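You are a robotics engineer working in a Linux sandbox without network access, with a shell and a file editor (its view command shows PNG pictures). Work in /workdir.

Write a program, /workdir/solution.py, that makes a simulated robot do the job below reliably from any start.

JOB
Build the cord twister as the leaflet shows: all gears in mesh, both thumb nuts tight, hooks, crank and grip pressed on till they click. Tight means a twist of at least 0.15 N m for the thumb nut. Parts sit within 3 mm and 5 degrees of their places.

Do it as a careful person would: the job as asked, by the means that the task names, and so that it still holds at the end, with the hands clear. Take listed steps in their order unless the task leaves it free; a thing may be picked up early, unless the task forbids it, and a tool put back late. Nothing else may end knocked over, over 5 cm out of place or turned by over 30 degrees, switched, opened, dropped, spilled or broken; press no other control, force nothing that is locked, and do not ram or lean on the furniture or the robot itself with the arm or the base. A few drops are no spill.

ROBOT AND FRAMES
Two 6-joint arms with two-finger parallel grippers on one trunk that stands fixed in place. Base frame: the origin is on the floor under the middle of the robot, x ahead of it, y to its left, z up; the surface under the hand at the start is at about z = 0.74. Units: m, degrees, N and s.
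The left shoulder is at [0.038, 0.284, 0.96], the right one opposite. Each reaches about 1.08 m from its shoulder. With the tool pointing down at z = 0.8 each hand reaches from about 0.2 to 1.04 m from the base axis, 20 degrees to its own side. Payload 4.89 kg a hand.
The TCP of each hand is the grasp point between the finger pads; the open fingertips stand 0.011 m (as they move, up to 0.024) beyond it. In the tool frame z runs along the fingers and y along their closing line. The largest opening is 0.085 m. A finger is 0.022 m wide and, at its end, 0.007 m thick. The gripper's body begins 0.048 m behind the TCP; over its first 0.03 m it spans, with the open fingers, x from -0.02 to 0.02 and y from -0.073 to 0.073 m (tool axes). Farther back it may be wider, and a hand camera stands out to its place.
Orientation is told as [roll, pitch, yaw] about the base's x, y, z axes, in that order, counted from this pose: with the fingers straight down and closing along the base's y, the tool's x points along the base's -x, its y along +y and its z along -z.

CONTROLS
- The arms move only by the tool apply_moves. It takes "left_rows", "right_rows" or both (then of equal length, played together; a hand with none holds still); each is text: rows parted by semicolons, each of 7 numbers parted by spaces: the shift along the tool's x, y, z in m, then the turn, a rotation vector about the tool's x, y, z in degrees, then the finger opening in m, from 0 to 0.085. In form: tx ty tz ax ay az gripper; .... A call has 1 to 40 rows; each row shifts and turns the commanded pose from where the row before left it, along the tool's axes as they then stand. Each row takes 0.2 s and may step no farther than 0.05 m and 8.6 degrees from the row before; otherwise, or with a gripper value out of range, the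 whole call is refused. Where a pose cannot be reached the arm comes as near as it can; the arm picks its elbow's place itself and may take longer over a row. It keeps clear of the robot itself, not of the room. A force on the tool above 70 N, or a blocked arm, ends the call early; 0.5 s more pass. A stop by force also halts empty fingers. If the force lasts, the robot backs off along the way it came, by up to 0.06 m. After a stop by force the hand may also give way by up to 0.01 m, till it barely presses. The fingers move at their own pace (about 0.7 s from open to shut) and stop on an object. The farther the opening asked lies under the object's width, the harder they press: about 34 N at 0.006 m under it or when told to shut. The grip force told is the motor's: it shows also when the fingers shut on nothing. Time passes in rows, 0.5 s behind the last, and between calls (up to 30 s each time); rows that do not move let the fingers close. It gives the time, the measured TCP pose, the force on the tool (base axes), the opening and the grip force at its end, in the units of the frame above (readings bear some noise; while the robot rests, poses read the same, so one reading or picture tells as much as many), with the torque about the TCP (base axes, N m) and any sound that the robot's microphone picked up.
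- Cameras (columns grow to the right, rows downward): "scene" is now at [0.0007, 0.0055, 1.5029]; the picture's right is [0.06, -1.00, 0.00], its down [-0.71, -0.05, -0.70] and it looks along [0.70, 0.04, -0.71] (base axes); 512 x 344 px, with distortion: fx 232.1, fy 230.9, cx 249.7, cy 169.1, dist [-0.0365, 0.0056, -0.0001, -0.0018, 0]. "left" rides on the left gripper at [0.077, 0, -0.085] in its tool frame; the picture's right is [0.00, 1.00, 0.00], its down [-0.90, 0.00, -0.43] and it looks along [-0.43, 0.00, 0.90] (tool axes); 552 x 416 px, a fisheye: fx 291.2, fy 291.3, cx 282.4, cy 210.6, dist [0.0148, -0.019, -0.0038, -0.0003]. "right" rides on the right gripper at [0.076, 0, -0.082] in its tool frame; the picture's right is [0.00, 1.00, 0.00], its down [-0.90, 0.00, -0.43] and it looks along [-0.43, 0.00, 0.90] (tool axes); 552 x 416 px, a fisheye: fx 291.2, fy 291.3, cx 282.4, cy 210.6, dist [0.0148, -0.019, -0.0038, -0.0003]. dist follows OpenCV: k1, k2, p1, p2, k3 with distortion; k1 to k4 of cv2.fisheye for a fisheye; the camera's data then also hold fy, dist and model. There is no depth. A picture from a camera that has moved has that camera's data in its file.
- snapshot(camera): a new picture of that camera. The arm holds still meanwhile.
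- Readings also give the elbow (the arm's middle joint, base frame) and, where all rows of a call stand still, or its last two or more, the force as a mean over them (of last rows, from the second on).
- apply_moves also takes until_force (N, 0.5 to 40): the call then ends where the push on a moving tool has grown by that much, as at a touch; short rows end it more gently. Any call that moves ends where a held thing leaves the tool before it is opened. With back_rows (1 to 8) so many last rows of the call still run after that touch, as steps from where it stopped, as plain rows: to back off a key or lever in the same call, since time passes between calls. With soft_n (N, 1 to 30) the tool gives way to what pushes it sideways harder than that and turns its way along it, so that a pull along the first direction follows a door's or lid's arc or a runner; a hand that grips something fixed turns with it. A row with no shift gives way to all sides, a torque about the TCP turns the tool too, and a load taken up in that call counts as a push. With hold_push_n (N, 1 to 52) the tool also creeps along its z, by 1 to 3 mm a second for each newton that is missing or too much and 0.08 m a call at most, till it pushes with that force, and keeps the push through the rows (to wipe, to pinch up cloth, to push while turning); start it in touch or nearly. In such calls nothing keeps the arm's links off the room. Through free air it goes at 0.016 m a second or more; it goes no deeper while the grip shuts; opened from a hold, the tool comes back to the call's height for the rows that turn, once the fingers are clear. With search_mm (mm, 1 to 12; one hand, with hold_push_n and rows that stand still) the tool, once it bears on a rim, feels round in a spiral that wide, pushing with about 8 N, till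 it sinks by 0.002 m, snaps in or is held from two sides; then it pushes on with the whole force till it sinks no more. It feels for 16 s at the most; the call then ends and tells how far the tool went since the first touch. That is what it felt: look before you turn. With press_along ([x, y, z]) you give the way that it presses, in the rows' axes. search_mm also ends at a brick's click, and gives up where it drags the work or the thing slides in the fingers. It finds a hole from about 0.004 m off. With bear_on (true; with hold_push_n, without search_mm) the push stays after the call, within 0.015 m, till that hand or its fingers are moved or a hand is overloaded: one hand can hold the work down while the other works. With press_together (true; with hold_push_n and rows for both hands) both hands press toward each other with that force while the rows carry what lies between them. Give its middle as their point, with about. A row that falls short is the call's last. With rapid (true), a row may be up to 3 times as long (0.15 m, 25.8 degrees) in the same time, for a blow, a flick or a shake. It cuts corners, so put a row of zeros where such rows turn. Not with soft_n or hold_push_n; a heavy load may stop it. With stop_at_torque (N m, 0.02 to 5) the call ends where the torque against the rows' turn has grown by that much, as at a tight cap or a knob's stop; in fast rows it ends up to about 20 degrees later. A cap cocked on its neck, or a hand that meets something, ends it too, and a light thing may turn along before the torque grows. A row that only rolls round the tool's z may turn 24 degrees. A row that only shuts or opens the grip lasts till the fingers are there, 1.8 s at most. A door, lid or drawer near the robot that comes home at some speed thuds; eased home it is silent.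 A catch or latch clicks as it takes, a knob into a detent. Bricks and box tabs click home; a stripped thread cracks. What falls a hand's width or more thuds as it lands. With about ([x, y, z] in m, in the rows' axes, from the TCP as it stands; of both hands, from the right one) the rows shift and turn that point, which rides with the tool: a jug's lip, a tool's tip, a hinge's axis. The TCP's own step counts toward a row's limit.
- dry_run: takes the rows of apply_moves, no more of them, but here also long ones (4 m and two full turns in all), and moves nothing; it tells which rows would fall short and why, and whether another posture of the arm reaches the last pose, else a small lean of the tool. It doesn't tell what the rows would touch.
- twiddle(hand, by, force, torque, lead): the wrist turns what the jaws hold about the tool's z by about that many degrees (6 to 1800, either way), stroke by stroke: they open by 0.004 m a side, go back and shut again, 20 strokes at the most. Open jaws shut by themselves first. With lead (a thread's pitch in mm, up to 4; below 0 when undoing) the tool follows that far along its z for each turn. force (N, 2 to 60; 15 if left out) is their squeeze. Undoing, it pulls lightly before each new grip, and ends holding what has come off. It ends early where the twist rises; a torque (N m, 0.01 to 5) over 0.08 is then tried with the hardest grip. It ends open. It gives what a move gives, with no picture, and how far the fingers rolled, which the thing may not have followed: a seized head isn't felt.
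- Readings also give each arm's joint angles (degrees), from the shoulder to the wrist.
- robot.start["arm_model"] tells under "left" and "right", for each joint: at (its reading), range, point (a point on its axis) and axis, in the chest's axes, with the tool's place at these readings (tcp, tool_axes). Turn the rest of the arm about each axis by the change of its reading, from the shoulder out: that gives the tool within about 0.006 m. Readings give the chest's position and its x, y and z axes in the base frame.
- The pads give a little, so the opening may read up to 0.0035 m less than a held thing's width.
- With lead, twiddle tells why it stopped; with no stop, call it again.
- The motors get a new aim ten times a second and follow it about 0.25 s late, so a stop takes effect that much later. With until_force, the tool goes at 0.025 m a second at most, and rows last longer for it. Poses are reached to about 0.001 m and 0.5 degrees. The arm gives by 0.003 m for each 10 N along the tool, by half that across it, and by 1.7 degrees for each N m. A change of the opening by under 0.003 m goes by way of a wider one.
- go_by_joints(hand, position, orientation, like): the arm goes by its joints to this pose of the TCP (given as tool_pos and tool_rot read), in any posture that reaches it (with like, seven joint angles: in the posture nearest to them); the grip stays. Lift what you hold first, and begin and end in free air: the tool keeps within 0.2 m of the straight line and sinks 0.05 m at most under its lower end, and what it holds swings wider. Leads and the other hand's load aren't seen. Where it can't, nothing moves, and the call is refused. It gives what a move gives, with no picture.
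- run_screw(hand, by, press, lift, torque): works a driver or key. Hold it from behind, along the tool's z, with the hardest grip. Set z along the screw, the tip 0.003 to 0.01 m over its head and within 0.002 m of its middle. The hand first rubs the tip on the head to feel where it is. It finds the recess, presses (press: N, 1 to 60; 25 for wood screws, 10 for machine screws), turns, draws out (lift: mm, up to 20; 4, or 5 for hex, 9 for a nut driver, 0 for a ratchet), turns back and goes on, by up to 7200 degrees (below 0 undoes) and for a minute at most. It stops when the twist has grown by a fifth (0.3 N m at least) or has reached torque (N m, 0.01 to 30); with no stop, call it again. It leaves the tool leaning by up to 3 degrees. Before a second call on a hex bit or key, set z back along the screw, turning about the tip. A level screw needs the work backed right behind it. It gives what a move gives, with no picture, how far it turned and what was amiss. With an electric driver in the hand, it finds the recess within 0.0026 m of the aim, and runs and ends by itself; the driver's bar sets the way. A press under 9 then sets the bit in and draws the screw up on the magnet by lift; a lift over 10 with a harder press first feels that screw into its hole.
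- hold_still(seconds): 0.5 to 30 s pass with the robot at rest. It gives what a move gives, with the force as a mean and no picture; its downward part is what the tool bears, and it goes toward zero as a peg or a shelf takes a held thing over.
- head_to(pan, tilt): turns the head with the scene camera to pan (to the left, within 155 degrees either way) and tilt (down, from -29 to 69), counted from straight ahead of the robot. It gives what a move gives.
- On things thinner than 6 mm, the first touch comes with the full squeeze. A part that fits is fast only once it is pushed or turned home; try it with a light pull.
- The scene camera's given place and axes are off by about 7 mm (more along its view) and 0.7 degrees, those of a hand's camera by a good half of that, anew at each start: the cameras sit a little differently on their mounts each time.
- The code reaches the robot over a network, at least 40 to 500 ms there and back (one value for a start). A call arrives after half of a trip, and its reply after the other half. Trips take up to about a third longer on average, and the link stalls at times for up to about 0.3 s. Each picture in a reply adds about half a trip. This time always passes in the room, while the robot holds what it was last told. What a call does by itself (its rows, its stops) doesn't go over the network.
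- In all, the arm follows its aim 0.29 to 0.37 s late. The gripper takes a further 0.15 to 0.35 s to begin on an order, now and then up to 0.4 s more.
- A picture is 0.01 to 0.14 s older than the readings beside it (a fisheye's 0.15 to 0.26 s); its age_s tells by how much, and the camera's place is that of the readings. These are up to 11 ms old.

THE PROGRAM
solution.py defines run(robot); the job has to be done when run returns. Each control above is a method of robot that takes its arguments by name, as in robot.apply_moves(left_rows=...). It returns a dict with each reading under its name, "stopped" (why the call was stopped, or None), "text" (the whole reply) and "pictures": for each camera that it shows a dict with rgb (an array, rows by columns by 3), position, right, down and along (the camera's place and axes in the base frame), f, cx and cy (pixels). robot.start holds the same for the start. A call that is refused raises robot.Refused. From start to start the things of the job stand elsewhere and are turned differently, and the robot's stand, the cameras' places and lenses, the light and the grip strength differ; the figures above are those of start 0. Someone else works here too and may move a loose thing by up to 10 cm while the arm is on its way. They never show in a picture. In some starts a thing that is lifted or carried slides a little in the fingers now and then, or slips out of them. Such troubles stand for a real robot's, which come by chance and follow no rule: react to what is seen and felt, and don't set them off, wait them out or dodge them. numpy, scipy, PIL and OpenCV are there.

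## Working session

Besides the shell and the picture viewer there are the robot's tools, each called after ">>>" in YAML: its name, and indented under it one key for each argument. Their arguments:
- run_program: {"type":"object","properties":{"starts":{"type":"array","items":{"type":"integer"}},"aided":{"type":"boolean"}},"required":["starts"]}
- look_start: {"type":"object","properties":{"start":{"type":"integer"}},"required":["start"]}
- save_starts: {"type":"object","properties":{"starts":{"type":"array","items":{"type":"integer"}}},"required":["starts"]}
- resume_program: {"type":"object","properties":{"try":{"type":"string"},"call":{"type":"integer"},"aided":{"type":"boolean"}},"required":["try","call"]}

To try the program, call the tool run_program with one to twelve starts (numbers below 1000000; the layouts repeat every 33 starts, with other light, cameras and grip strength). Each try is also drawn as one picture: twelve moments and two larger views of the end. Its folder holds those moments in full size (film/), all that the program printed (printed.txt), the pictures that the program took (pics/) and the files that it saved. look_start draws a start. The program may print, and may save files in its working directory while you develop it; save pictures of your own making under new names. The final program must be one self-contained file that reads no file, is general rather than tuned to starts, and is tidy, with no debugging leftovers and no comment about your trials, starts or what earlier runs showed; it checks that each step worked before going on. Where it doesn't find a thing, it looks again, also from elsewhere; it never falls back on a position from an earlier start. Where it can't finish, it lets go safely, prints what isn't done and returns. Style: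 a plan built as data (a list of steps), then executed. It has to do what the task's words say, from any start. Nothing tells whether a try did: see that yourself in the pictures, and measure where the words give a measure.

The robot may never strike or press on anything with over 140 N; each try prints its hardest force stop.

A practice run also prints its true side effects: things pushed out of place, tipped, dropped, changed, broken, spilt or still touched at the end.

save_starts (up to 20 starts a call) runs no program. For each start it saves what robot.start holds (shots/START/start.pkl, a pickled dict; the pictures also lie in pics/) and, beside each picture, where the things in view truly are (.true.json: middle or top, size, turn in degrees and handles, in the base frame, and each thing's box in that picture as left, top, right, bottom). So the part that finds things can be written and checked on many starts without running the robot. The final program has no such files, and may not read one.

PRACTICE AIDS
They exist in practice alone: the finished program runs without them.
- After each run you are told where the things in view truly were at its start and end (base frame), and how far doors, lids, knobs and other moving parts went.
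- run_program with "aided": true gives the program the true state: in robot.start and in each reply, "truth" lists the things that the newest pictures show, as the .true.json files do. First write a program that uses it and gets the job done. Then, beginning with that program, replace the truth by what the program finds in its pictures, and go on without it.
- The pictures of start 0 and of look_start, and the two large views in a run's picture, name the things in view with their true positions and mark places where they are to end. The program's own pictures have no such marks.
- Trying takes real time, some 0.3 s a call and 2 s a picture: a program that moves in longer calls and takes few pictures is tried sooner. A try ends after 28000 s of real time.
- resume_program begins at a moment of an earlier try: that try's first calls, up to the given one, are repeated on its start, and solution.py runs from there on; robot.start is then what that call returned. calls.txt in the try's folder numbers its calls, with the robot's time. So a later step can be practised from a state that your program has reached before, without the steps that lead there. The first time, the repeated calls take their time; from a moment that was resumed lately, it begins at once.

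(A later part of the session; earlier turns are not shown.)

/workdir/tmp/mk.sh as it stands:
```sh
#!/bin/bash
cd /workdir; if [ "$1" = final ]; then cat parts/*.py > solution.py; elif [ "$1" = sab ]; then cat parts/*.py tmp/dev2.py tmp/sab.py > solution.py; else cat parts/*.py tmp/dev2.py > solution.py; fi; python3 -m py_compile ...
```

>>> run_program:
  starts: [20,21,22,23,24,25,26,27,28,29,30,31]

```text
start 20: the program ran to its end; ended at 1881 s after 911 calls; force stops 0; side effects: wt spacer1 on the floor; picture: runs/019_start20/film.png
truly, at the start (base frame, m): twister base middle [0.863, -0.111, 0.766], turned 92.0 degrees; idler gear middle [0.78, 0.408, 0.751], turned 164.0 degrees; large gear middle [0.733, -0.027, 0.755], turned 106.0 degrees; hook gear middle [0.689, 0.078, 0.755], turned -171.0 degrees; hook gear middle [0.753, 0.244, 0.755], turned 80.0 degrees; hook gear middle [0.719, 0.152, 0.755], turned 27.0 degrees; hook gear middle [0.788, 0.173, 0.755], turned 180.0 degrees; spacer middle [0.643, -0.494, 0.745], turned -84.0 degrees; spacer middle [0.764, -0.415, 0.745], turned 148.0 degrees; cross plate middle [0.924, 0.25, 0.76], turned -90.0 degrees; thumb nut middle [0.726, -0.232, 0.747], turned -131.0 degrees; thumb nut middle [0.761, -0.476, 0.747], turned -149.0 degrees; cord hook middle [0.683, -0.306, 0.759], turned -135.0 degrees; cord hook middle [0.651, -0.046, 0.759], turned -165.0 degrees; cord hook middle [0.867, -0.466, 0.759], turned 66.0 degrees; cord hook middle [0.926, -0.435, 0.759], turned -54.0 degrees
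truly, at the end (base frame, m): twister base middle [0.853, -0.12, 0.766], turned 93.0 degrees; idler gear middle [0.852, -0.095, 0.773], turned 114.0 degrees; large gear middle [0.856, -0.176, 0.777], turned 6.0 degrees; hook gear middle [0.854, -0.131, 0.777], turned 86.0 degrees; hook gear middle [0.888, -0.093, 0.777], turned 57.0 degrees; hook gear middle [0.85, -0.059, 0.777], turned 86.0 degrees; hook gear middle [0.816, -0.096, 0.777], turned -63.0 degrees; spacer middle [0.858, -0.226, 0.767], turned -129.0 degrees; cross plate middle [0.931, 0.248, 0.76], turned -94.0 degrees; thumb nut middle [0.726, -0.232, 0.747], turned -131.0 degrees; thumb nut middle [0.761, -0.476, 0.747], turned -149.0 degrees; cord hook middle [0.683, -0.306, 0.759], turned -135.0 degrees; cord hook middle [0.651, -0.046, 0.759], turned -165.0 degrees; cord hook middle [0.867, -0.466, 0.759], turned 66.0 degrees; cord hook middle [0.926, -0.435, 0.759], turned -54.0 degrees; crank middle [0.811, -0.328, 0.75], turned 145.0 degrees
spacer: the spacer slipped from the fingers
spacer: no spacer is seen within reach
spacer: the fingers did not get down to the spacer
spacer: the fingers did not get down to the spacer
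spacer: no spacer is seen within reach
spacer: the fingers did not get down to the spacer
spacer: no spacer is seen within reach
spacer: no spacer is seen within reach
spacer: no spacer is seen within reach
spacer: no spacer is seen within reach
spacer: no spacer is seen within reach
Not fitted: spacer, cross plate, thumb nut, thumb nut, cord hook, cord hook, cord hook, cord hook, crank, crank grip

start 21: the program ran to its end; ended at 1066 s after 449 calls; force stops 0; side effects: none; picture: runs/019_start21/film.png
truly, at the start (base frame, m): twister base middle [0.844, -0.149, 0.766], turned -169.0 degrees; idler gear middle [1.012, 0.083, 0.751], turned -175.0 degrees; large gear middle [0.786, 0.03, 0.755], turned 59.0 degrees; hook gear middle [0.705, 0.198, 0.755], turned -89.0 degrees; hook gear middle [0.761, 0.327, 0.755], turned -29.0 degrees; hook gear middle [0.7, 0.139, 0.755], turned 2.0 degrees; hook gear middle [0.702, 0.012, 0.755], turned -12.0 degrees; spacer middle [0.651, 0.035, 0.745], turned -113.0 degrees; spacer middle [0.707, -0.339, 0.745], turned -87.0 degrees; cross plate middle [0.898, 0.119, 0.76], turned -91.0 degrees; thumb nut middle [0.658, -0.131, 0.747], turned -167.0 degrees; thumb nut middle [0.814, -0.462, 0.747], turned -108.0 degrees; cord hook middle [1.026, -0.32, 0.759], turned 46.0 degrees; cord hook middle [0.901, -0.381, 0.759], turned -120.0 degrees; cord hook middle [0.763, -0.3, 0.759], turned 125.0 degrees; cord hook middle [0.962, -0.416, 0.759], turned 179.0 degrees
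truly, at the end (base frame, m): twister base middle [0.792, -0.149, 0.766], turned -169.0 degrees; idler gear middle [0.768, -0.154, 0.773], turned 155.0 degrees; large gear middle [0.847, -0.138, 0.777], turned 26.0 degrees; hook gear middle [0.774, -0.189, 0.777], turned 152.0 degrees; hook gear middle [0.761, -0.119, 0.777], turned 62.0 degrees; hook gear middle [0.732, -0.161, 0.777], turned 122.0 degrees; hook gear middle [0.803, -0.147, 0.777], turned -57.0 degrees; cross plate middle [0.792, -0.149, 0.775], turned -169.0 degrees; thumb nut middle [0.897, -0.128, 0.786], turned 176.0 degrees; thumb nut middle [0.687, -0.17, 0.786], turned -104.0 degrees; cord hook middle [0.761, -0.119, 0.804], turned 70.0 degrees; cord hook middle [0.732, -0.161, 0.804], turned -116.0 degrees; cord hook middle [0.803, -0.147, 0.804], turned 107.0 degrees; cord hook middle [0.774, -0.189, 0.804], turned -165.0 degrees; crank middle [0.837, -0.141, 0.795], turned -169.0 degrees; crank grip middle [0.823, -0.143, 0.81], turned -14.0 degrees
thumb nut: the thumb nut is not where it was
The cord twister is built.

start 22: the program ran to its end; ended at 1083 s after 373 calls; force stops 0; side effects: none; picture: runs/019_start22/film.png
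truly, at the start (base frame, m): twister base middle [0.78, -0.051, 0.766], turned -91.0 degrees; idler gear middle [0.652, 0.09, 0.751], turned 62.0 degrees; large gear middle [0.763, 0.359, 0.755], turned -2.0 degrees; hook gear middle [0.634, -0.012, 0.755], turned -46.0 degrees; hook gear middle [0.731, 0.175, 0.755], turned -24.0 degrees; hook gear middle [0.657, 0.412, 0.755], turned -20.0 degrees; hook gear middle [0.61, 0.204, 0.755], turned -130.0 degrees; spacer middle [0.695, -0.384, 0.745], turned -84.0 degrees; spacer middle [0.877, -0.321, 0.745], turned -139.0 degrees; cross plate middle [0.919, 0.259, 0.76], turned -81.0 degrees; thumb nut middle [0.602, -0.354, 0.747], turned -162.0 degrees; thumb nut middle [0.749, -0.406, 0.747], turned 27.0 degrees; cord hook middle [0.876, -0.371, 0.759], turned 120.0 degrees; cord hook middle [0.665, -0.178, 0.759], turned 55.0 degrees; cord hook middle [0.603, -0.203, 0.759], turned -167.0 degrees; cord hook middle [0.731, -0.277, 0.759], turned -141.0 degrees
truly, at the end (base frame, m): twister base middle [0.778, -0.052, 0.766], turned -91.0 degrees; idler gear middle [0.778, -0.077, 0.773], turned 48.0 degrees; large gear middle [0.779, 0.004, 0.777], turned 62.0 degrees; hook gear middle [0.779, -0.041, 0.777], turned -4.0 degrees; hook gear middle [0.778, -0.113, 0.777], turned -154.0 degrees; hook gear middle [0.742, -0.076, 0.777], turned 145.0 degrees; hook gear middle [0.814, -0.078, 0.777], turned -154.0 degrees; cross plate middle [0.778, -0.053, 0.775], turned -91.0 degrees; thumb nut middle [0.78, 0.055, 0.786], turned -161.0 degrees; thumb nut middle [0.777, -0.159, 0.786], turned 13.0 degrees; cord hook middle [0.742, -0.076, 0.804], turned 132.0 degrees; cord hook middle [0.779, -0.041, 0.804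], turned 63.0 degrees; cord hook middle [0.814, -0.078, 0.804], turned -170.0 degrees; cord hook middle [0.778, -0.113, 0.804], turned -129.0 degrees; crank middle [0.779, -0.007, 0.795], turned -91.0 degrees; crank grip middle [0.779, -0.021, 0.81], turned -71.0 degrees
The cord twister is built.

start 23: the program ran to its end; ended at 1264 s after 507 calls; force stops 0; side effects: none; picture: runs/019_start23/film.png
truly, at the start (base frame, m): twister base middle [0.778, -0.05, 0.766], turned -90.0 degrees; idler gear middle [0.642, 0.449, 0.751], turned -97.0 degrees; large gear middle [0.669, 0.155, 0.755], turned -31.0 degrees; hook gear middle [0.643, 0.044, 0.755], turned 54.0 degrees; hook gear middle [0.638, 0.32, 0.755], turned 24.0 degrees; hook gear middle [0.796, 0.148, 0.755], turned -86.0 degrees; hook gear middle [0.941, 0.047, 0.755], turned -89.0 degrees; spacer middle [0.888, 0.026, 0.745], turned 62.0 degrees; spacer middle [0.679, -0.128, 0.745], turned -101.0 degrees; cross plate middle [0.94, 0.23, 0.76], turned -88.0 degrees; thumb nut middle [0.693, -0.45, 0.747], turned 44.0 degrees; thumb nut middle [0.962, -0.299, 0.747], turned 155.0 degrees; cord hook middle [0.681, -0.29, 0.759], turned -164.0 degrees; cord hook middle [0.63, -0.103, 0.759], turned 103.0 degrees; cord hook middle [0.952, -0.085, 0.759], turned 150.0 degrees; cord hook middle [0.808, -0.294, 0.759], turned -88.0 degrees
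truly, at the end (base frame, m): twister base middle [0.777, -0.049, 0.766], turned -90.0 degrees; idler gear middle [0.777, -0.074, 0.773], turned -141.0 degrees; large gear middle [0.777, 0.007, 0.777], turned 18.0 degrees; hook gear middle [0.777, -0.038, 0.777], turned 65.0 degrees; hook gear middle [0.813, -0.074, 0.777], turned 9.0 degrees; hook gear middle [0.778, -0.11, 0.777], turned -174.0 degrees; hook gear middle [0.741, -0.074, 0.777], turned 126.0 degrees; cross plate middle [0.777, -0.05, 0.775], turned -90.0 degrees; thumb nut middle [0.777, 0.058, 0.786], turned 42.0 degrees; thumb nut middle [0.778, -0.156, 0.786], turned 130.0 degrees; cord hook middle [0.813, -0.074, 0.804], turned -158.0 degrees; cord hook middle [0.777, -0.038, 0.804], turned 96.0 degrees; cord hook middle [0.741, -0.074, 0.804], turned 135.0 degrees; cord hook middle [0.778, -0.11, 0.804], turned -73.0 degrees; crank middle [0.777, -0.004, 0.795], turned -89.0 degrees; crank grip middle [0.778, -0.018, 0.81], turned -172.0 degrees
hook gear: the hook gear is not where it was
spacer: the spacer slipped from the fingers
spacer: the spacer is not where it was
The cord twister is built.

start 24: the program ran to its end; ended at 1076 s after 432 calls; force stops 0; side effects: none; picture: runs/019_start24/film.png
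truly, at the start (base frame, m): twister base middle [0.752, -0.022, 0.766], turned -85.0 degrees; idler gear middle [0.695, 0.277, 0.751], turned -17.0 degrees; large gear middle [0.976, -0.015, 0.755], turned -110.0 degrees; hook gear middle [0.652, 0.435, 0.755], turned -87.0 degrees; hook gear middle [0.957, 0.144, 0.755], turned 92.0 degrees; hook gear middle [0.683, 0.35, 0.755], turned 91.0 degrees; hook gear middle [0.778, 0.45, 0.755], turned -153.0 degrees; spacer middle [0.734, -0.454, 0.745], turned -4.0 degrees; spacer middle [0.65, -0.254, 0.745], turned -30.0 degrees; cross plate middle [0.845, 0.283, 0.76], turned -90.0 degrees; thumb nut middle [0.964, -0.143, 0.747], turned -156.0 degrees; thumb nut middle [0.832, -0.428, 0.747], turned 133.0 degrees; cord hook middle [0.802, -0.341, 0.759], turned -150.0 degrees; cord hook middle [0.779, -0.259, 0.759], turned -31.0 degrees; cord hook middle [0.624, -0.191, 0.759], turned 115.0 degrees; cord hook middle [0.945, -0.306, 0.759], turned -149.0 degrees
truly, at the end (base frame, m): twister base middle [0.751, -0.021, 0.766], turned -85.0 degrees; idler gear middle [0.753, -0.046, 0.773], turned -40.0 degrees; large gear middle [0.746, 0.035, 0.777], turned -35.0 degrees; hook gear middle [0.757, -0.081, 0.777], turned -174.0 degrees; hook gear middle [0.718, -0.049, 0.777], turned -54.0 degrees; hook gear middle [0.75, -0.01, 0.777], turned 156.0 degrees; hook gear middle [0.79, -0.042, 0.777], turned -174.0 degrees; cross plate middle [0.752, -0.021, 0.775], turned -84.0 degrees; thumb nut middle [0.761, -0.127, 0.786], turned 180.0 degrees; thumb nut middle [0.741, 0.086, 0.786], turned 147.0 degrees; cord hook middle [0.79, -0.042, 0.804], turned -139.0 degrees; cord hook middle [0.757, -0.081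, 0.804], turned -18.0 degrees; cord hook middle [0.75, -0.01, 0.804], turned 126.0 degrees; cord hook middle [0.718, -0.049, 0.804], turned -138.0 degrees; crank middle [0.747, 0.024, 0.795], turned -84.0 degrees; crank grip middle [0.749, 0.01, 0.81], turned 170.0 degrees
thumb nut: the fingers did not get a hold on the thumb nut
The cord twister is built.

start 25: the program ran to its end; ended at 1143 s after 416 calls; force stops 0; side effects: none; picture: runs/019_start25/film.png
truly, at the start (base frame, m): twister base middle [0.828, -0.05, 0.766], turned -90.0 degrees; idler gear middle [0.701, 0.161, 0.751], turned -82.0 degrees; large gear middle [0.693, 0.073, 0.755], turned -144.0 degrees; hook gear middle [0.673, -0.029, 0.755], turned 83.0 degrees; hook gear middle [0.718, 0.28, 0.755], turned 124.0 degrees; hook gear middle [0.871, 0.395, 0.755], turned -89.0 degrees; hook gear middle [0.76, 0.463, 0.755], turned 2.0 degrees; spacer middle [0.923, -0.281, 0.745], turned -79.0 degrees; spacer middle [0.665, -0.106, 0.745], turned -120.0 degrees; cross plate middle [0.938, 0.23, 0.76], turned -90.0 degrees; thumb nut middle [0.849, -0.279, 0.747], turned 7.0 degrees; thumb nut middle [0.765, -0.237, 0.747], turned -19.0 degrees; cord hook middle [0.676, -0.264, 0.759], turned 102.0 degrees; cord hook middle [0.992, -0.119, 0.759], turned 102.0 degrees; cord hook middle [0.684, -0.391, 0.759], turned 102.0 degrees; cord hook middle [0.901, -0.383, 0.759], turned 54.0 degrees
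truly, at the end (base frame, m): twister base middle [0.824, -0.05, 0.766], turned -91.0 degrees; idler gear middle [0.824, -0.076, 0.773], turned -102.0 degrees; large gear middle [0.826, 0.005, 0.777], turned -80.0 degrees; hook gear middle [0.825, -0.039, 0.777], turned 116.0 degrees; hook gear middle [0.823, -0.111, 0.777], turned -6.0 degrees; hook gear middle [0.86, -0.076, 0.777], turned -126.0 degrees; hook gear middle [0.788, -0.075, 0.777], turned 175.0 degrees; cross plate middle [0.825, -0.05, 0.775], turned -91.0 degrees; thumb nut middle [0.827, 0.057, 0.786], turned 5.0 degrees; thumb nut middle [0.822, -0.157, 0.786], turned -78.0 degrees; cord hook middle [0.825, -0.039, 0.804], turned 117.0 degrees; cord hook middle [0.788, -0.075, 0.804], turned 88.0 degrees; cord hook middle [0.86, -0.076, 0.804], turned 116.0 degrees; cord hook middle [0.823, -0.111, 0.804], turned 72.0 degrees; crank middle [0.825, -0.005, 0.795], turned -93.0 degrees; crank grip middle [0.824, -0.02, 0.81], turned -150.0 degrees
The cord twister is built.

start 26: the program ran to its end; ended at 1143 s after 405 calls; force stops 0; side effects: none; picture: runs/019_start26/film.png
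truly, at the start (base frame, m): twister base middle [0.792, 0.145, 0.766], turned -88.0 degrees; idler gear middle [0.763, 0.452, 0.751], turned -120.0 degrees; large gear middle [0.712, 0.358, 0.755], turned -88.0 degrees; hook gear middle [0.79, 0.381, 0.755], turned -154.0 degrees; hook gear middle [0.657, 0.236, 0.755], turned -154.0 degrees; hook gear middle [0.681, 0.629, 0.755], turned -144.0 degrees; hook gear middle [0.759, 0.53, 0.755], turned 92.0 degrees; spacer middle [0.614, 0.095, 0.745], turned -40.0 degrees; spacer middle [0.78, -0.155, 0.745], turned 109.0 degrees; cross plate middle [0.932, 0.45, 0.76], turned -85.0 degrees; thumb nut middle [0.922, -0.045, 0.747], turned 74.0 degrees; thumb nut middle [1.018, -0.082, 0.747], turned 22.0 degrees; cord hook middle [0.66, -0.149, 0.759], turned -166.0 degrees; cord hook middle [0.697, -0.246, 0.759], turned 124.0 degrees; cord hook middle [0.647, -0.074, 0.759], turned -83.0 degrees; cord hook middle [0.685, -0.016, 0.759], turned -176.0 degrees
truly, at the end (base frame, m): twister base middle [0.788, 0.147, 0.766], turned -89.0 degrees; idler gear middle [0.789, 0.122, 0.773], turned -147.0 degrees; large gear middle [0.787, 0.203, 0.777], turned -47.0 degrees; hook gear middle [0.789, 0.086, 0.777], turned 104.0 degrees; hook gear middle [0.788, 0.158, 0.777], turned -76.0 degrees; hook gear middle [0.752, 0.121, 0.777], turned 14.0 degrees; hook gear middle [0.824, 0.122, 0.777], turned 74.0 degrees; spacer middle [0.79, 0.04, 0.767], turned 132.0 degrees; cross plate middle [0.788, 0.146, 0.775], turned -89.0 degrees; thumb nut middle [0.786, 0.254, 0.786], turned 87.0 degrees; thumb nut middle [0.79, 0.04, 0.786], turned -8.0 degrees; cord hook middle [0.824, 0.122, 0.804], turned -144.0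 degrees; cord hook middle [0.752, 0.121, 0.804], turned 130.0 degrees; cord hook middle [0.789, 0.086, 0.804], turned -68.0 degrees; cord hook middle [0.788, 0.158, 0.804], turned -171.0 degrees; crank middle [0.788, 0.192, 0.795], turned -88.0 degrees
The cord twister is built.

start 27: the program ran to its end; ended at 1279 s after 465 calls; force stops 0; side effects: none; picture: runs/019_start27/film.png
truly, at the start (base frame, m): twister base middle [0.778, 0.05, 0.766], turned -90.0 degrees; idler gear middle [0.966, 0.062, 0.751], turned 178.0 degrees; large gear middle [0.742, 0.275, 0.755], turned 109.0 degrees; hook gear middle [0.824, 0.526, 0.755], turned 102.0 degrees; hook gear middle [0.64, 0.277, 0.755], turned 25.0 degrees; hook gear middle [0.718, 0.468, 0.755], turned -162.0 degrees; hook gear middle [0.633, 0.517, 0.755], turned 44.0 degrees; spacer middle [0.608, -0.116, 0.745], turned -85.0 degrees; spacer middle [0.884, -0.253, 0.745], turned -149.0 degrees; cross plate middle [0.871, 0.341, 0.76], turned -91.0 degrees; thumb nut middle [0.646, 0.048, 0.747], turned 142.0 degrees; thumb nut middle [0.669, -0.08, 0.747], turned 84.0 degrees; cord hook middle [0.82, -0.224, 0.759], turned -34.0 degrees; cord hook middle [0.987, -0.038, 0.759], turned 10.0 degrees; cord hook middle [0.892, -0.104, 0.759], turned 135.0 degrees; cord hook middle [0.894, -0.326, 0.759], turned 3.0 degrees
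truly, at the end (base frame, m): twister base middle [0.776, 0.052, 0.766], turned -90.0 degrees; idler gear middle [0.776, 0.027, 0.773], turned 162.0 degrees; large gear middle [0.776, 0.108, 0.777], turned 136.0 degrees; hook gear middle [0.812, 0.027, 0.777], turned 62.0 degrees; hook gear middle [0.776, 0.063, 0.777], turned 93.0 degrees; hook gear middle [0.776, -0.009, 0.777], turned 92.0 degrees; hook gear middle [0.74, 0.027, 0.777], turned 32.0 degrees; spacer middle [0.776, -0.056, 0.767], turned -143.0 degrees; cross plate middle [0.776, 0.052, 0.775], turned -90.0 degrees; thumb nut middle [0.776, 0.159, 0.786], turned 127.0 degrees; thumb nut middle [0.776, -0.055, 0.786], turned 62.0 degrees; cord hook middle [0.776, -0.009, 0.804], turned -18.0 degrees; cord hook middle [0.74, 0.027, 0.804], turned 9.0 degrees; cord hook middle [0.776, 0.063, 0.804], turned 149.0 degrees; cord hook middle [0.812, 0.027, 0.804], turned 8.0 degrees; crank middle [0.776, 0.097, 0.795], turned -92.0 degrees
hook gear: the hook gear slipped from the fingers
crank: the crank has tipped in the fingers
The cord twister is built.

start 28: the program ran to its end; ended at 1281 s after 500 calls; force stops 0; side effects: none; picture: runs/019_start28/film.png
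truly, at the start (base frame, m): twister base middle [0.803, -0.116, 0.766], turned -96.0 degrees; idler gear middle [0.656, 0.043, 0.751], turned -94.0 degrees; large gear middle [0.973, -0.139, 0.755], turned 91.0 degrees; hook gear middle [0.973, 0.063, 0.755], turned 17.0 degrees; hook gear middle [0.647, 0.323, 0.755], turned -176.0 degrees; hook gear middle [0.976, -0.018, 0.755], turned -136.0 degrees; hook gear middle [0.628, 0.224, 0.755], turned -108.0 degrees; spacer middle [0.945, -0.241, 0.745], turned 71.0 degrees; spacer middle [0.629, -0.167, 0.745], turned 74.0 degrees; cross plate middle [0.85, 0.195, 0.76], turned -75.0 degrees; thumb nut middle [0.755, -0.386, 0.747], turned 128.0 degrees; thumb nut middle [0.958, -0.515, 0.747], turned 84.0 degrees; cord hook middle [0.692, -0.392, 0.759], turned 157.0 degrees; cord hook middle [0.807, -0.327, 0.759], turned 119.0 degrees; cord hook middle [0.943, -0.28, 0.759], turned 156.0 degrees; cord hook middle [0.876, -0.321, 0.759], turned 137.0 degrees
truly, at the end (base frame, m): twister base middle [0.802, -0.116, 0.766], turned -97.0 degrees; idler gear middle [0.799, -0.141, 0.773], turned -117.0 degrees; large gear middle [0.808, -0.061, 0.777], turned 147.0 degrees; hook gear middle [0.763, -0.137, 0.777], turned -151.0 degrees; hook gear middle [0.794, -0.177, 0.777], turned 60.0 degrees; hook gear middle [0.835, -0.146, 0.777], turned -151.0 degrees; hook gear middle [0.803, -0.105, 0.777], turned -90.0 degrees; spacer middle [0.789, -0.223, 0.767], turned 23.0 degrees; spacer middle [0.814, -0.01, 0.767], turned 122.0 degrees; cross plate middle [0.801, -0.116, 0.775], turned -97.0 degrees; thumb nut middle [0.814, -0.01, 0.786], turned 133.0 degrees; thumb nut middle [0.789, -0.223, 0.786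], turned 84.0 degrees; cord hook middle [0.763, -0.137, 0.804], turned 169.0 degrees; cord hook middle [0.803, -0.105, 0.804], turned 137.0 degrees; cord hook middle [0.835, -0.146, 0.804], turned 155.0 degrees; cord hook middle [0.794, -0.177, 0.804], turned 148.0 degrees
idler gear: the idler gear slipped from the fingers
idler gear: the right arm was stopped on its way
hook gear: the hook gear is not where it was
The cord twister is built.

start 29: the program ran to its end; ended at 1105 s after 449 calls; force stops 0; side effects: none; picture: runs/019_start29/film.png
truly, at the start (base frame, m): twister base middle [0.893, -0.221, 0.766], turned 168.0 degrees; idler gear middle [0.663, 0.071, 0.751], turned 171.0 degrees; large gear middle [0.775, 0.064, 0.755], turned -52.0 degrees; hook gear middle [0.772, -0.063, 0.755], turned -157.0 degrees; hook gear middle [0.733, 0.225, 0.755], turned -123.0 degrees; hook gear middle [0.831, 0.164, 0.755], turned -97.0 degrees; hook gear middle [0.837, 0.305, 0.755], turned 170.0 degrees; spacer middle [0.856, -0.455, 0.745], turned -110.0 degrees; spacer middle [0.742, -0.584, 0.745], turned -20.0 degrees; cross plate middle [0.955, 0.162, 0.76], turned -84.0 degrees; thumb nut middle [0.776, -0.354, 0.747], turned 78.0 degrees; thumb nut middle [0.697, -0.491, 0.747], turned -167.0 degrees; cord hook middle [0.961, -0.411, 0.759], turned 86.0 degrees; cord hook middle [0.838, -0.063, 0.759], turned 14.0 degrees; cord hook middle [0.696, -0.234, 0.759], turned 70.0 degrees; cord hook middle [0.712, -0.147, 0.759], turned -4.0 degrees
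truly, at the end (base frame, m): twister base middle [0.831, -0.249, 0.766], turned 167.0 degrees; idler gear middle [0.807, -0.244, 0.773], turned 146.0 degrees; large gear middle [0.886, -0.262, 0.777], turned -68.0 degrees; hook gear middle [0.799, -0.279, 0.777], turned 83.0 degrees; hook gear middle [0.772, -0.236, 0.777], turned 23.0 degrees; hook gear middle [0.815, -0.209, 0.777], turned -157.0 degrees; cross plate middle [0.832, -0.249, 0.775], turned 168.0 degrees; thumb nut middle [0.727, -0.226, 0.786], turned 178.0 degrees; cord hook middle [0.799, -0.279, 0.804], turned 89.0 degrees; cord hook middle [0.842, -0.252, 0.804], turned 2.0 degrees; cord hook middle [0.772, -0.236, 0.804], turned 80.0 degrees; cord hook middle [0.815, -0.209, 0.804], turned -33.0 degrees
The cord twister is built.

start 30: the program ran to its end; ended at 1034 s after 410 calls; force stops 0; side effects: none; picture: runs/019_start30/film.png
truly, at the start (base frame, m): twister base middle [0.791, -0.11, 0.766], turned -89.0 degrees; idler gear middle [0.673, -0.154, 0.751], turned -112.0 degrees; large gear middle [0.806, 0.29, 0.755], turned 76.0 degrees; hook gear middle [0.719, 0.113, 0.755], turned 172.0 degrees; hook gear middle [0.708, 0.24, 0.755], turned -67.0 degrees; hook gear middle [0.66, 0.031, 0.755], turned 72.0 degrees; hook gear middle [0.715, 0.313, 0.755], turned -175.0 degrees; spacer middle [0.902, 0.014, 0.745], turned -75.0 degrees; spacer middle [0.733, -0.587, 0.745], turned -111.0 degrees; cross plate middle [0.962, 0.182, 0.76], turned -79.0 degrees; thumb nut middle [0.77, -0.487, 0.747], turned -32.0 degrees; thumb nut middle [0.905, -0.421, 0.747], turned -138.0 degrees; cord hook middle [0.854, -0.441, 0.759], turned -99.0 degrees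; cord hook middle [0.962, -0.376, 0.759], turned -36.0 degrees; cord hook middle [0.87, -0.51, 0.759], turned 177.0 degrees; cord hook middle [0.771, -0.319, 0.759], turned 36.0 degrees
truly, at the end (base frame, m): twister base middle [0.788, -0.109, 0.766], turned -89.0 degrees; idler gear middle [0.788, -0.134, 0.773], turned -113.0 degrees; large gear middle [0.787, -0.053, 0.777], turned 155.0 degrees; hook gear middle [0.789, -0.17, 0.777], turned 70.0 degrees; hook gear middle [0.824, -0.134, 0.777], turned -80.0 degrees; hook gear middle [0.788, -0.098, 0.777], turned 100.0 degrees; hook gear middle [0.752, -0.135, 0.777], turned 11.0 degrees; cross plate middle [0.787, -0.11, 0.775], turned -89.0 degrees; thumb nut middle [0.789, -0.216, 0.786], turned -37.0 degrees; thumb nut middle [0.786, -0.002, 0.786], turned -132.0 degrees; cord hook middle [0.824, -0.134, 0.804], turned -87.0 degrees; cord hook middle [0.789, -0.17, 0.804], turned -23.0 degrees; cord hook middle [0.752, -0.135, 0.804], turned -155.0 degrees; cord hook middle [0.788, -0.098, 0.804], turned 52.0 degrees; crank middle [0.787, -0.064, 0.795], turned -89.0 degrees; crank grip middle [0.787, -0.078, 0.81], turned 119.0 degrees
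The cord twister is built.

start 31: the program ran to its end; ended at 1029 s after 384 calls; force stops 0; side effects: none; picture: runs/019_start31/film.png
truly, at the start (base frame, m): twister base middle [0.778, -0.05, 0.766], turned -90.0 degrees; idler gear middle [0.932, 0.016, 0.751], turned 139.0 degrees; large gear middle [0.67, 0.182, 0.755], turned -174.0 degrees; hook gear middle [0.64, 0.074, 0.755], turned 78.0 degrees; hook gear middle [0.788, 0.201, 0.755], turned 91.0 degrees; hook gear middle [0.783, 0.449, 0.755], turned 121.0 degrees; hook gear middle [0.741, 0.333, 0.755], turned -23.0 degrees; spacer middle [0.618, -0.039, 0.745], turned -90.0 degrees; spacer middle [0.757, -0.401, 0.745], turned -40.0 degrees; cross plate middle [0.892, 0.266, 0.76], turned -90.0 degrees; thumb nut middle [0.905, -0.088, 0.747], turned -29.0 degrees; thumb nut middle [0.63, -0.149, 0.747], turned -15.0 degrees; cord hook middle [0.873, -0.23, 0.759], turned -55.0 degrees; cord hook middle [0.819, -0.472, 0.759], turned 164.0 degrees; cord hook middle [0.715, -0.265, 0.759], turned -63.0 degrees; cord hook middle [0.916, -0.178, 0.759], turned -5.0 degrees
truly, at the end (base frame, m): twister base middle [0.777, -0.049, 0.766], turned -90.0 degrees; idler gear middle [0.777, -0.074, 0.773], turned 126.0 degrees; large gear middle [0.778, 0.007, 0.777], turned -87.0 degrees; hook gear middle [0.778, -0.038, 0.777], turned 99.0 degrees; hook gear middle [0.777, -0.11, 0.777], turned 39.0 degrees; hook gear middle [0.742, -0.074, 0.777], turned -82.0 degrees; hook gear middle [0.813, -0.074, 0.777], turned -21.0 degrees; cross plate middle [0.777, -0.049, 0.775], turned -90.0 degrees; thumb nut middle [0.777, -0.156, 0.786], turned -64.0 degrees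; thumb nut middle [0.778, 0.058, 0.786], turned -22.0 degrees; cord hook middle [0.777, -0.11, 0.804], turned -46.0 degrees; cord hook middle [0.742, -0.074, 0.804], turned -175.0 degrees; cord hook middle [0.813, -0.074, 0.804], turned -59.0 degrees; cord hook middle [0.778, -0.038, 0.804], turned 7.0 degrees; crank middle [0.778, -0.004, 0.795], turned -89.0 degrees; crank grip middle [0.778, -0.018, 0.81], turned 27.0 degrees
The cord twister is built.
```

View /workdir/runs/019_start20/film.png

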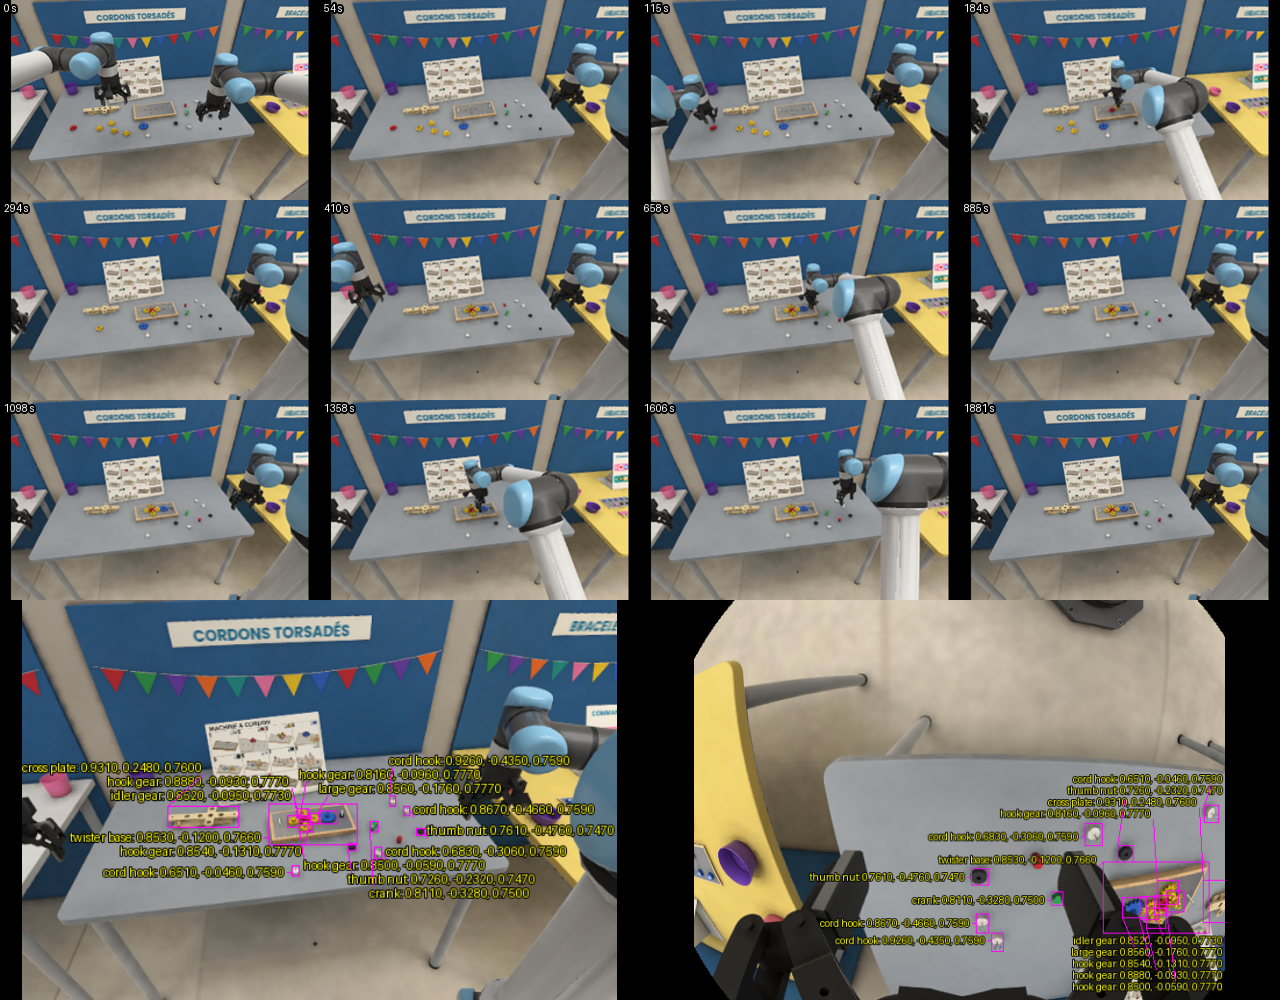

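```bash
cd /workdir/runs/019_start20; cp /workdir/solution.py /workdir/tmp/solution_019.py; head -5 calls.txt | cut -c1-200; grep -n -i "stop\|left the" calls.txt | cut -c1-200 | head -40; ls pics | grep png | tr '\n' ' '
```

```text
1 3.0 s apply_moves
2 3.9 s go_by_joints
3 5.9 s apply_moves
4 6.8 s go_by_joints
5 6.9 s snapshot
000_left.png 000_right.png 000_scene.png 006_right.png 008_right.png 011_right.png 013_right.png 019_left.png 021_left.png 024_left.png 026_left.png 030_left.png 032_left.png 035_left.png 037_left.png 040_left.png 046_right.png 049_right.png 051_right.png 054_right.png 056_right.png 060_right.png 069_right.png 075_left.png 091_right.png 097_right.png 101_right.png 108_right.png 111_right.png 117_right.png 121_right.png 128_right.png 131_right.png 137_right.png 140_right.png 147_right.png 153_left.png 168_right.png 173_right.png 177_right.png 183_right.png 189_left.png 204_right.png 209_right.png 212_right.png 219_right.png 222_right.png 228_right.png 231_right.png 237_right.png 240_right.png 247_right.png 249_right.png 251_right.png 253_right.png 259_left.png 261_left.png 263_left.png 265_left.png 271_right.png 273_right.png 275_right.png 277_right.png 281_right.png 283_right.png 285_right.png 287_right.png 290_right.png 292_right.png 295_right.png 297_right.png 300_right.png 302_right.png 304_right.png 306_right.png 310_right.png 312_right.png 314_right.png 316_right.png 330_right.png 332_right.png 334_right.png 336_right.png 350_right.png 352_right.png 355_right.png 357_right.png 360_right.png 365_right.png 368_right.png 375_right.png 378_right.png 380_right.png 382_right.png 384_right.png 389_left.png 391_left.png 393_left.png 395_left.png 399_left.png 401_left.png 403_left.png 405_left.png 410_right.png 412_right.png 414_right.png 416_right.png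 420_right.png 422_right.png 424_right.png 426_right.png 429_right.png 431_right.png 433_right.png 435_right.png 439_right.png 441_right.png 443_right.png 445_right.png 454_left.png 456_left.png 458_left.png 460_left.png 466_right.png 468_right.png 470_right.png 472_right.png 477_left.png 479_left.png 481_left.png 483_left.png 489_right.png 491_right.png 493_right.png 495_right.png 498_right.png 500_right.png 502_right.png 504_right.png 507_right.png 510_right.png 512_right.png 514_right.png 517_right.png 519_right.png 521_right.png 523_right.png 533_left.png 535_left.png 537_left.png 539_left.png 544_right.png 546_right.png 548_right.png 550_right.png 553_right.png 555_right.png 557_right.png 559_right.png 563_right.png 565_right.png 567_right.png 569_right.png 572_right.png 574_right.png 576_right.png 578_right.png 581_right.png 583_right.png 585_right.png 587_right.png 593_left.png 595_left.png 597_left.png 599_left.png 602_left.png 604_left.png 606_left.png 608_left.png 613_right.png 615_right.png 617_right.png 619_right.png 625_left.png 627_left.png 629_left.png 631_left.png 636_right.png 638_right.png 640_right.png 642_right.png 645_right.png 647_right.png 649_right.png 651_right.png 655_right.png 657_right.png 659_right.png 661_right.png 664_right.png 666_right.png 668_right.png 670_right.png 679_left.png 681_left.png 683_left.png 685_left.png 691_right.png 693_right.png 695_right.png 697_right.png 700_right.png 702_right.png 704_right.png 706_right.png 709_right.png 711_right.png 713_right.png 715_right.png 719_right.png 721_right.png 723_right.png 725_right.png 728_right.png 730_right.png 732_right.png 734_right.png 737_right.png 739_right.png 741_right.png 743_right.png 748_left.png 750_left.png 752_left.png 754_left.png 760_right.png 762_right.png 764_right.png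 766_right.png 769_right.png 771_right.png 773_right.png 775_right.png 778_right.png 780_right.png 782_right.png 784_right.png 787_right.png 789_right.png 791_right.png 793_right.png 797_right.png 799_right.png 801_right.png 803_right.png 808_left.png 810_left.png 812_left.png 814_left.png 819_right.png 821_right.png 823_right.png 825_right.png 828_right.png 830_right.png 832_right.png 834_right.png 838_right.png 840_right.png 842_right.png 844_right.png 847_right.png 849_right.png 851_right.png 853_right.png 856_right.png 858_right.png 860_right.png 862_right.png 867_left.png 869_left.png 871_left.png 873_left.png 878_right.png 880_right.png 883_right.png 885_right.png 888_right.png 890_right.png 892_right.png 894_right.png 897_right.png 899_right.png 901_right.png 903_right.png 906_right.png 908_right.png 910_right.png 912_right.png 915_right.png 917_right.png 919_right.png 921_right.png 926_left.png 928_left.png 930_left.png 933_left.png 938_right.png 940_right.png 942_right.png 944_right.png 947_right.png 949_right.png 951_right.png 953_right.png 956_right.png 958_right.png 960_right.png 962_right.png 965_right.png 967_right.png 969_right.png 971_right.png 
```

```bash
cd /workdir/runs/019_start20; sed -n '218,250p' calls.txt | tr '\n' '|'; echo; cat pics/240_right.json | head -c 600; echo; cat /workdir/tmp/mont.py | head -20; cd /workdir/tmp; python3 - <<'E'
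import cv2,numpy as np
d='/workdir/runs/019_start20/pics/'
ims=[cv2.imread(d+n+'.png') for n in ['237_right','240_right','247_right','249_right']]
cv2.imwrite('m.png',np.vstack([np.hstack(ims[:2]),np.hstack(ims[2:])]))
E
```

```text
218 403.9 s snapshot|219 406.3 s apply_moves|220 407.3 s go_by_joints|221 409.8 s apply_moves|222 411.7 s go_by_joints|223 411.8 s snapshot|224 413.8 s apply_moves|225 413.8 s snapshot|226 416.4 s apply_moves|227 416.5 s snapshot|228 418.5 s apply_moves|229 418.6 s snapshot|230 442.1 s apply_moves|231 443.0 s go_by_joints|232 446.6 s apply_moves|233 447.6 s go_by_joints|234 447.6 s snapshot|235 450.9 s apply_moves|236 450.9 s snapshot|237 454.2 s apply_moves|238 454.2 s snapshot|239 457.4 s apply_moves|240 457.6 s snapshot|241 466.1 s apply_moves|242 467.1 s go_by_joints|243 467.1 s snapshot|244 470.3 s apply_moves|245 470.4 s snapshot|246 473.6 s apply_moves|247 473.7 s snapshot|248 476.9 s apply_moves|249 477.0 s snapshot|250 485.7 s apply_moves|
{"position": [0.69, -0.4023, 0.8995], "right": [0.1827, 0.9832, 0.0017], "down": [0.8872, -0.1655, 0.4306], "along": [0.4236, -0.0772, -0.9026], "f": 291.2, "cx": 282.4, "cy": 210.6, "fy": 291.3, "dist": [0.0148, -0.019, -0.0038, -0.0003], "model": "fisheye", "age_s": 0.174}
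import sys,cv2,numpy as np
def mont(files,out,cols=3,scale=1.0,crop=None):
    ims=[]
    for f in files:
        im=cv2.imread(f) if isinstance(f,str) else f
        if crop: im=im[crop[1]:crop[3],crop[0]:crop[2]]
        im=cv2.resize(im,None,fx=scale,fy=scale,interpolation=cv2.INTER_CUBIC)
        ims.append(im)
    h=max(i.shape[0] for i in ims); w=max(i.shape[1] for i in ims)
    rows=(len(ims)+cols-1)//cols
    M=np.zeros((rows*h,cols*w,3),np.uint8)
    for k,i in enumerate(ims):
        M[k//cols*h:k//cols*h+i.shape[0],k%cols*w:k%cols*w+i.shape[1]]=i
    cv2.imwrite(out,M)
if __name__=='__main__':
    mont(sys.argv[4:],sys.argv[1],int(sys.argv[2]),float(sys.argv[3]))
```

View /workdir/tmp/m.png

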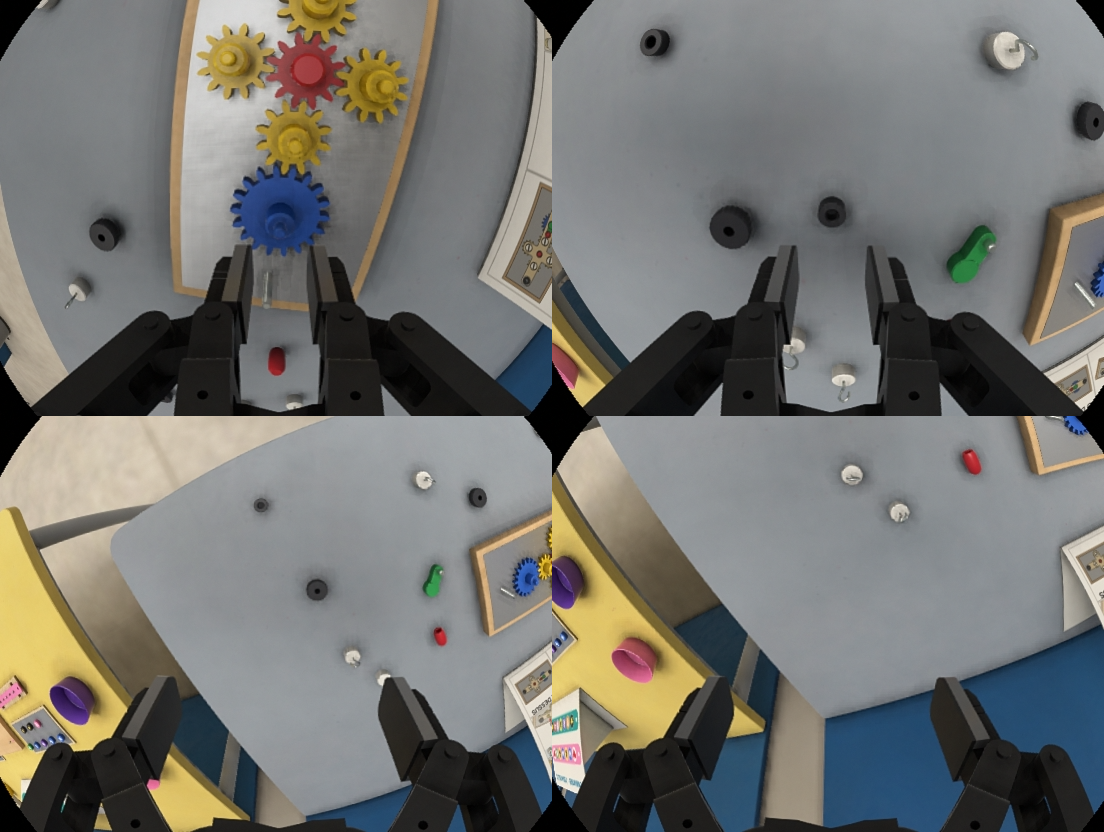

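```bash
cd /workdir/runs; sed -n '200,218p' 019_start20/calls.txt | tr '\n' '|'; echo; for d in 01[678]_start*; do grep -H -B3 "slipped from" $d/log.txt | grep -E "stopped|slipped|held " | cut -c1-190 | sed 's/log.txt//; s/the commanded pose.*//' ; grep -A6 "slipped from" $d/log.txt | grep INSPECT | cut -c1-140 ; done 2>/dev/null | head -90
```

```text
200 375.2 s apply_moves|201 376.8 s apply_moves|202 379.1 s apply_moves|203 379.2 s snapshot|204 382.8 s apply_moves|205 383.7 s go_by_joints|206 383.8 s snapshot|207 387.5 s apply_moves|208 389.4 s apply_moves|209 393.0 s apply_moves|210 395.6 s apply_moves|211 396.6 s go_by_joints|212 396.9 s snapshot|213 398.9 s apply_moves|214 399.0 s snapshot|215 401.6 s apply_moves|216 401.9 s snapshot|217 403.9 s apply_moves|218 403.9 s snapshot|
016_start41/- 255  558     held [-6.8  0.  25.5] 30.4 27.0
016_start41/- 256  561    > ['stopped in row 8 (right hand): the held thing left the tool; 
016_start41/: 256  561 TROUBLE the cross plate slipped from the fingers
 285  623   INSPECT cross plate [666.1  18.7 740. ] -> q 1.00 tilt 0 z -1 None
016_start42/- 219  448     held [-34.8  25.   28.4] 30.3 37.2
016_start42/- 220  451    > ['stopped in row 9 (left hand): the held thing left the tool; 
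016_start42/: 220  451 TROUBLE the cross plate slipped from the fingers
016_start42/- 370 1076     held [-0.8  0.  27.4] 20.9 37.7
016_start42/- 371 1079    > ['stopped in row 11 (right hand): the held thing left the tool; 
016_start42/: 371 1079 TROUBLE the cord hook slipped from the fingers
 251  519   INSPECT cross plate [948.9 165.9 756. ] -> q 0.98 tilt 0 z 16 None
 402 1137   INSPECT cord hook [ 996.8 -517.4  740. ] -> q 0.64 tilt 79 z -0 None
 422 1190   INSPECT cord hook [ 810.3 -499.9  740. ] -> q 0.92 tilt 0 z -1 None
016_start44/- 121  260     held [-0.1  0.  34.3] 16.1 37.0
016_start44/- 122  264    > ['stopped in row 13 (left hand): the held thing left the tool; 
016_start44/: 122  264 TROUBLE the hook gear slipped from the fingers
 153  332   INSPECT hook gear [699.1 173.2 740. ] -> q 0.92 tilt 0 z 1 None
017_start45/-  87  205     held [ 0.1  0.  35.1] 16.2 38.7
017_start45/:  90  212 TROUBLE the hook gear slipped from the fingers
 121  279   INSPECT hook gear [854. 322. 756.] -> q 0.96 tilt 130 z 0 None
 140  338   INSPECT hook gear [710.3 429.9 740. ] -> q 0.93 tilt 0 z 1 None
017_start48/- 120  252     held [-0.4  0.  34.6] 16.1 37.5
017_start48/: 123  260 TROUBLE the hook gear slipped from the fingers
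 153  324   INSPECT hook gear [ 669.5 -159.   740. ] -> q 0.93 tilt 0 z 0 None
017_start51/- 139  260     held [-0.6  0.  34.2] 15.4 30.9
017_start51/- 140  264    > ['stopped in row 11 (left hand): the held thing left the tool; 
017_start51/: 140  264 TROUBLE the large gear slipped from the fingers
 171  323   INSPECT large gear [824. 214. 770.] -> q 0.90 tilt 174 z -1 None
 192  392   INSPECT large gear [ 730.1 -320.1  740. ] -> q 0.98 tilt 141 z -0 None
017_start52/- 115  220     held [ 0.1  0.  34.2] 15.3 32.0
017_start52/- 116  224    > ['stopped in row 13 (right hand): the held thing left the tool; 
017_start52/: 116  224 TROUBLE the hook gear slipped from the fingers
017_start52/- 411 1080     held [ 0.   0.  31.3] 16.7 31.6
017_start52/- 412 1083    > ['heard: thud', 'stopped in row 14 (right hand): the held thing left the tool; 
017_start52/: 412 1083 TROUBLE the crank grip slipped from the fingers
 145  279   INSPECT hook gear [687.1 141.3 740. ] -> q 0.92 tilt 0 z 1 None
 443 1136   INSPECT crank grip [1022. -332.  740.] -> q 0.98 tilt 85 z -0 None
 462 1183   INSPECT crank grip [ 810.5 -340.1  740. ] -> q 0.99 tilt 0 z -0 None
017_start69/- 264  515     held [-7.   0.  25.9] 29.9 19.8
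017_start69/: 265  518 TROUBLE the cross plate slipped from the fingers
 296  591   INSPECT cross plate [ 738.1 -183.1  756. ] -> q 0.98 tilt 17 z -1 None
 315  637   INSPECT cross plate [ 740.1 -270.   740. ] -> q 1.00 tilt 0 z -1 None
017_start70/- 225  417     held [-0.4  0.  26.6] 16.0 22.1
017_start70/- 226  420    > ['stopped in row 12 (right hand): the held thing left the tool; 
017_start70/: 226  420 TROUBLE the spacer slipped from the fingers
017_start70/- 430 1096     held [ 0.8  0.  26.1] 20.9 21.8
017_start70/- 431 1100    > ['heard: thud', 'stopped in row 14 (right hand): the held thing left the tool; 
017_start70/: 431 1100 TROUBLE the crank slipped from the fingers
017_start70/- 506 1333     held [ 0.6  0.  26. ] 20.7 21.2
017_start70/- 507 1336    > ['stopped in row 9 (right hand): the held thing left the tool; 
017_start70/: 507 1336 TROUBLE the crank slipped from the fingers
 257  480   INSPECT spacer [ 801.  -454.5  740. ] -> q 1.00 tilt 0 z -0 None
 462 1151   INSPECT crank [ 797.5 -278.5  740. ] -> q 0.95 tilt 164 z -1 None
 481 1220   INSPECT crank [ 790.1 -331.1  740. ] -> q 0.96 tilt 165 z -1 None
 538 1389   INSPECT crank [ 762.9 -331.3  740. ] -> q 0.95 tilt 165 z -1 None
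 558 1466   INSPECT crank [ 770.5 -340.2  740. ] -> q 0.89 tilt 0 z -0 None
018_start82/- 386 1097     held [ 8.9 10.6 25.7] 42.5 34.1
018_start82/- 387 1100    > ['stopped in row 8 (right hand): the held thing left the tool; 
018_start82/: 387 1100 TROUBLE the crank slipped from the fingers
 418 1158   INSPECT crank [1067.3 -200.   740. ] -> q 0.69 tilt 0 z -1 None
```

```bash
cd /workdir; tmp/mk.sh; cd tmp; python3 mont.py m.png 2 1.3 ../runs/019_start20/film/04_294s.png ../runs/019_start20/film/05_410s.png ../runs/019_start20/film/06_658s.png ../runs/019_start20/film/07_885s.png; tail -12 dev2.py
```

```text
1922 solution.py
_run=run
def run(robot):
    global SPY
    SPY=Spy(robot); init=Builder.__init__
    def init2(self,r):
        global BLD
        init(self,r); BLD=self
    Builder.__init__=init2
    try: _run(SPY)
    except Exception:
        say(traceback.format_exc()); print(traceback.format_exc()[-400:])
    say('END')
```

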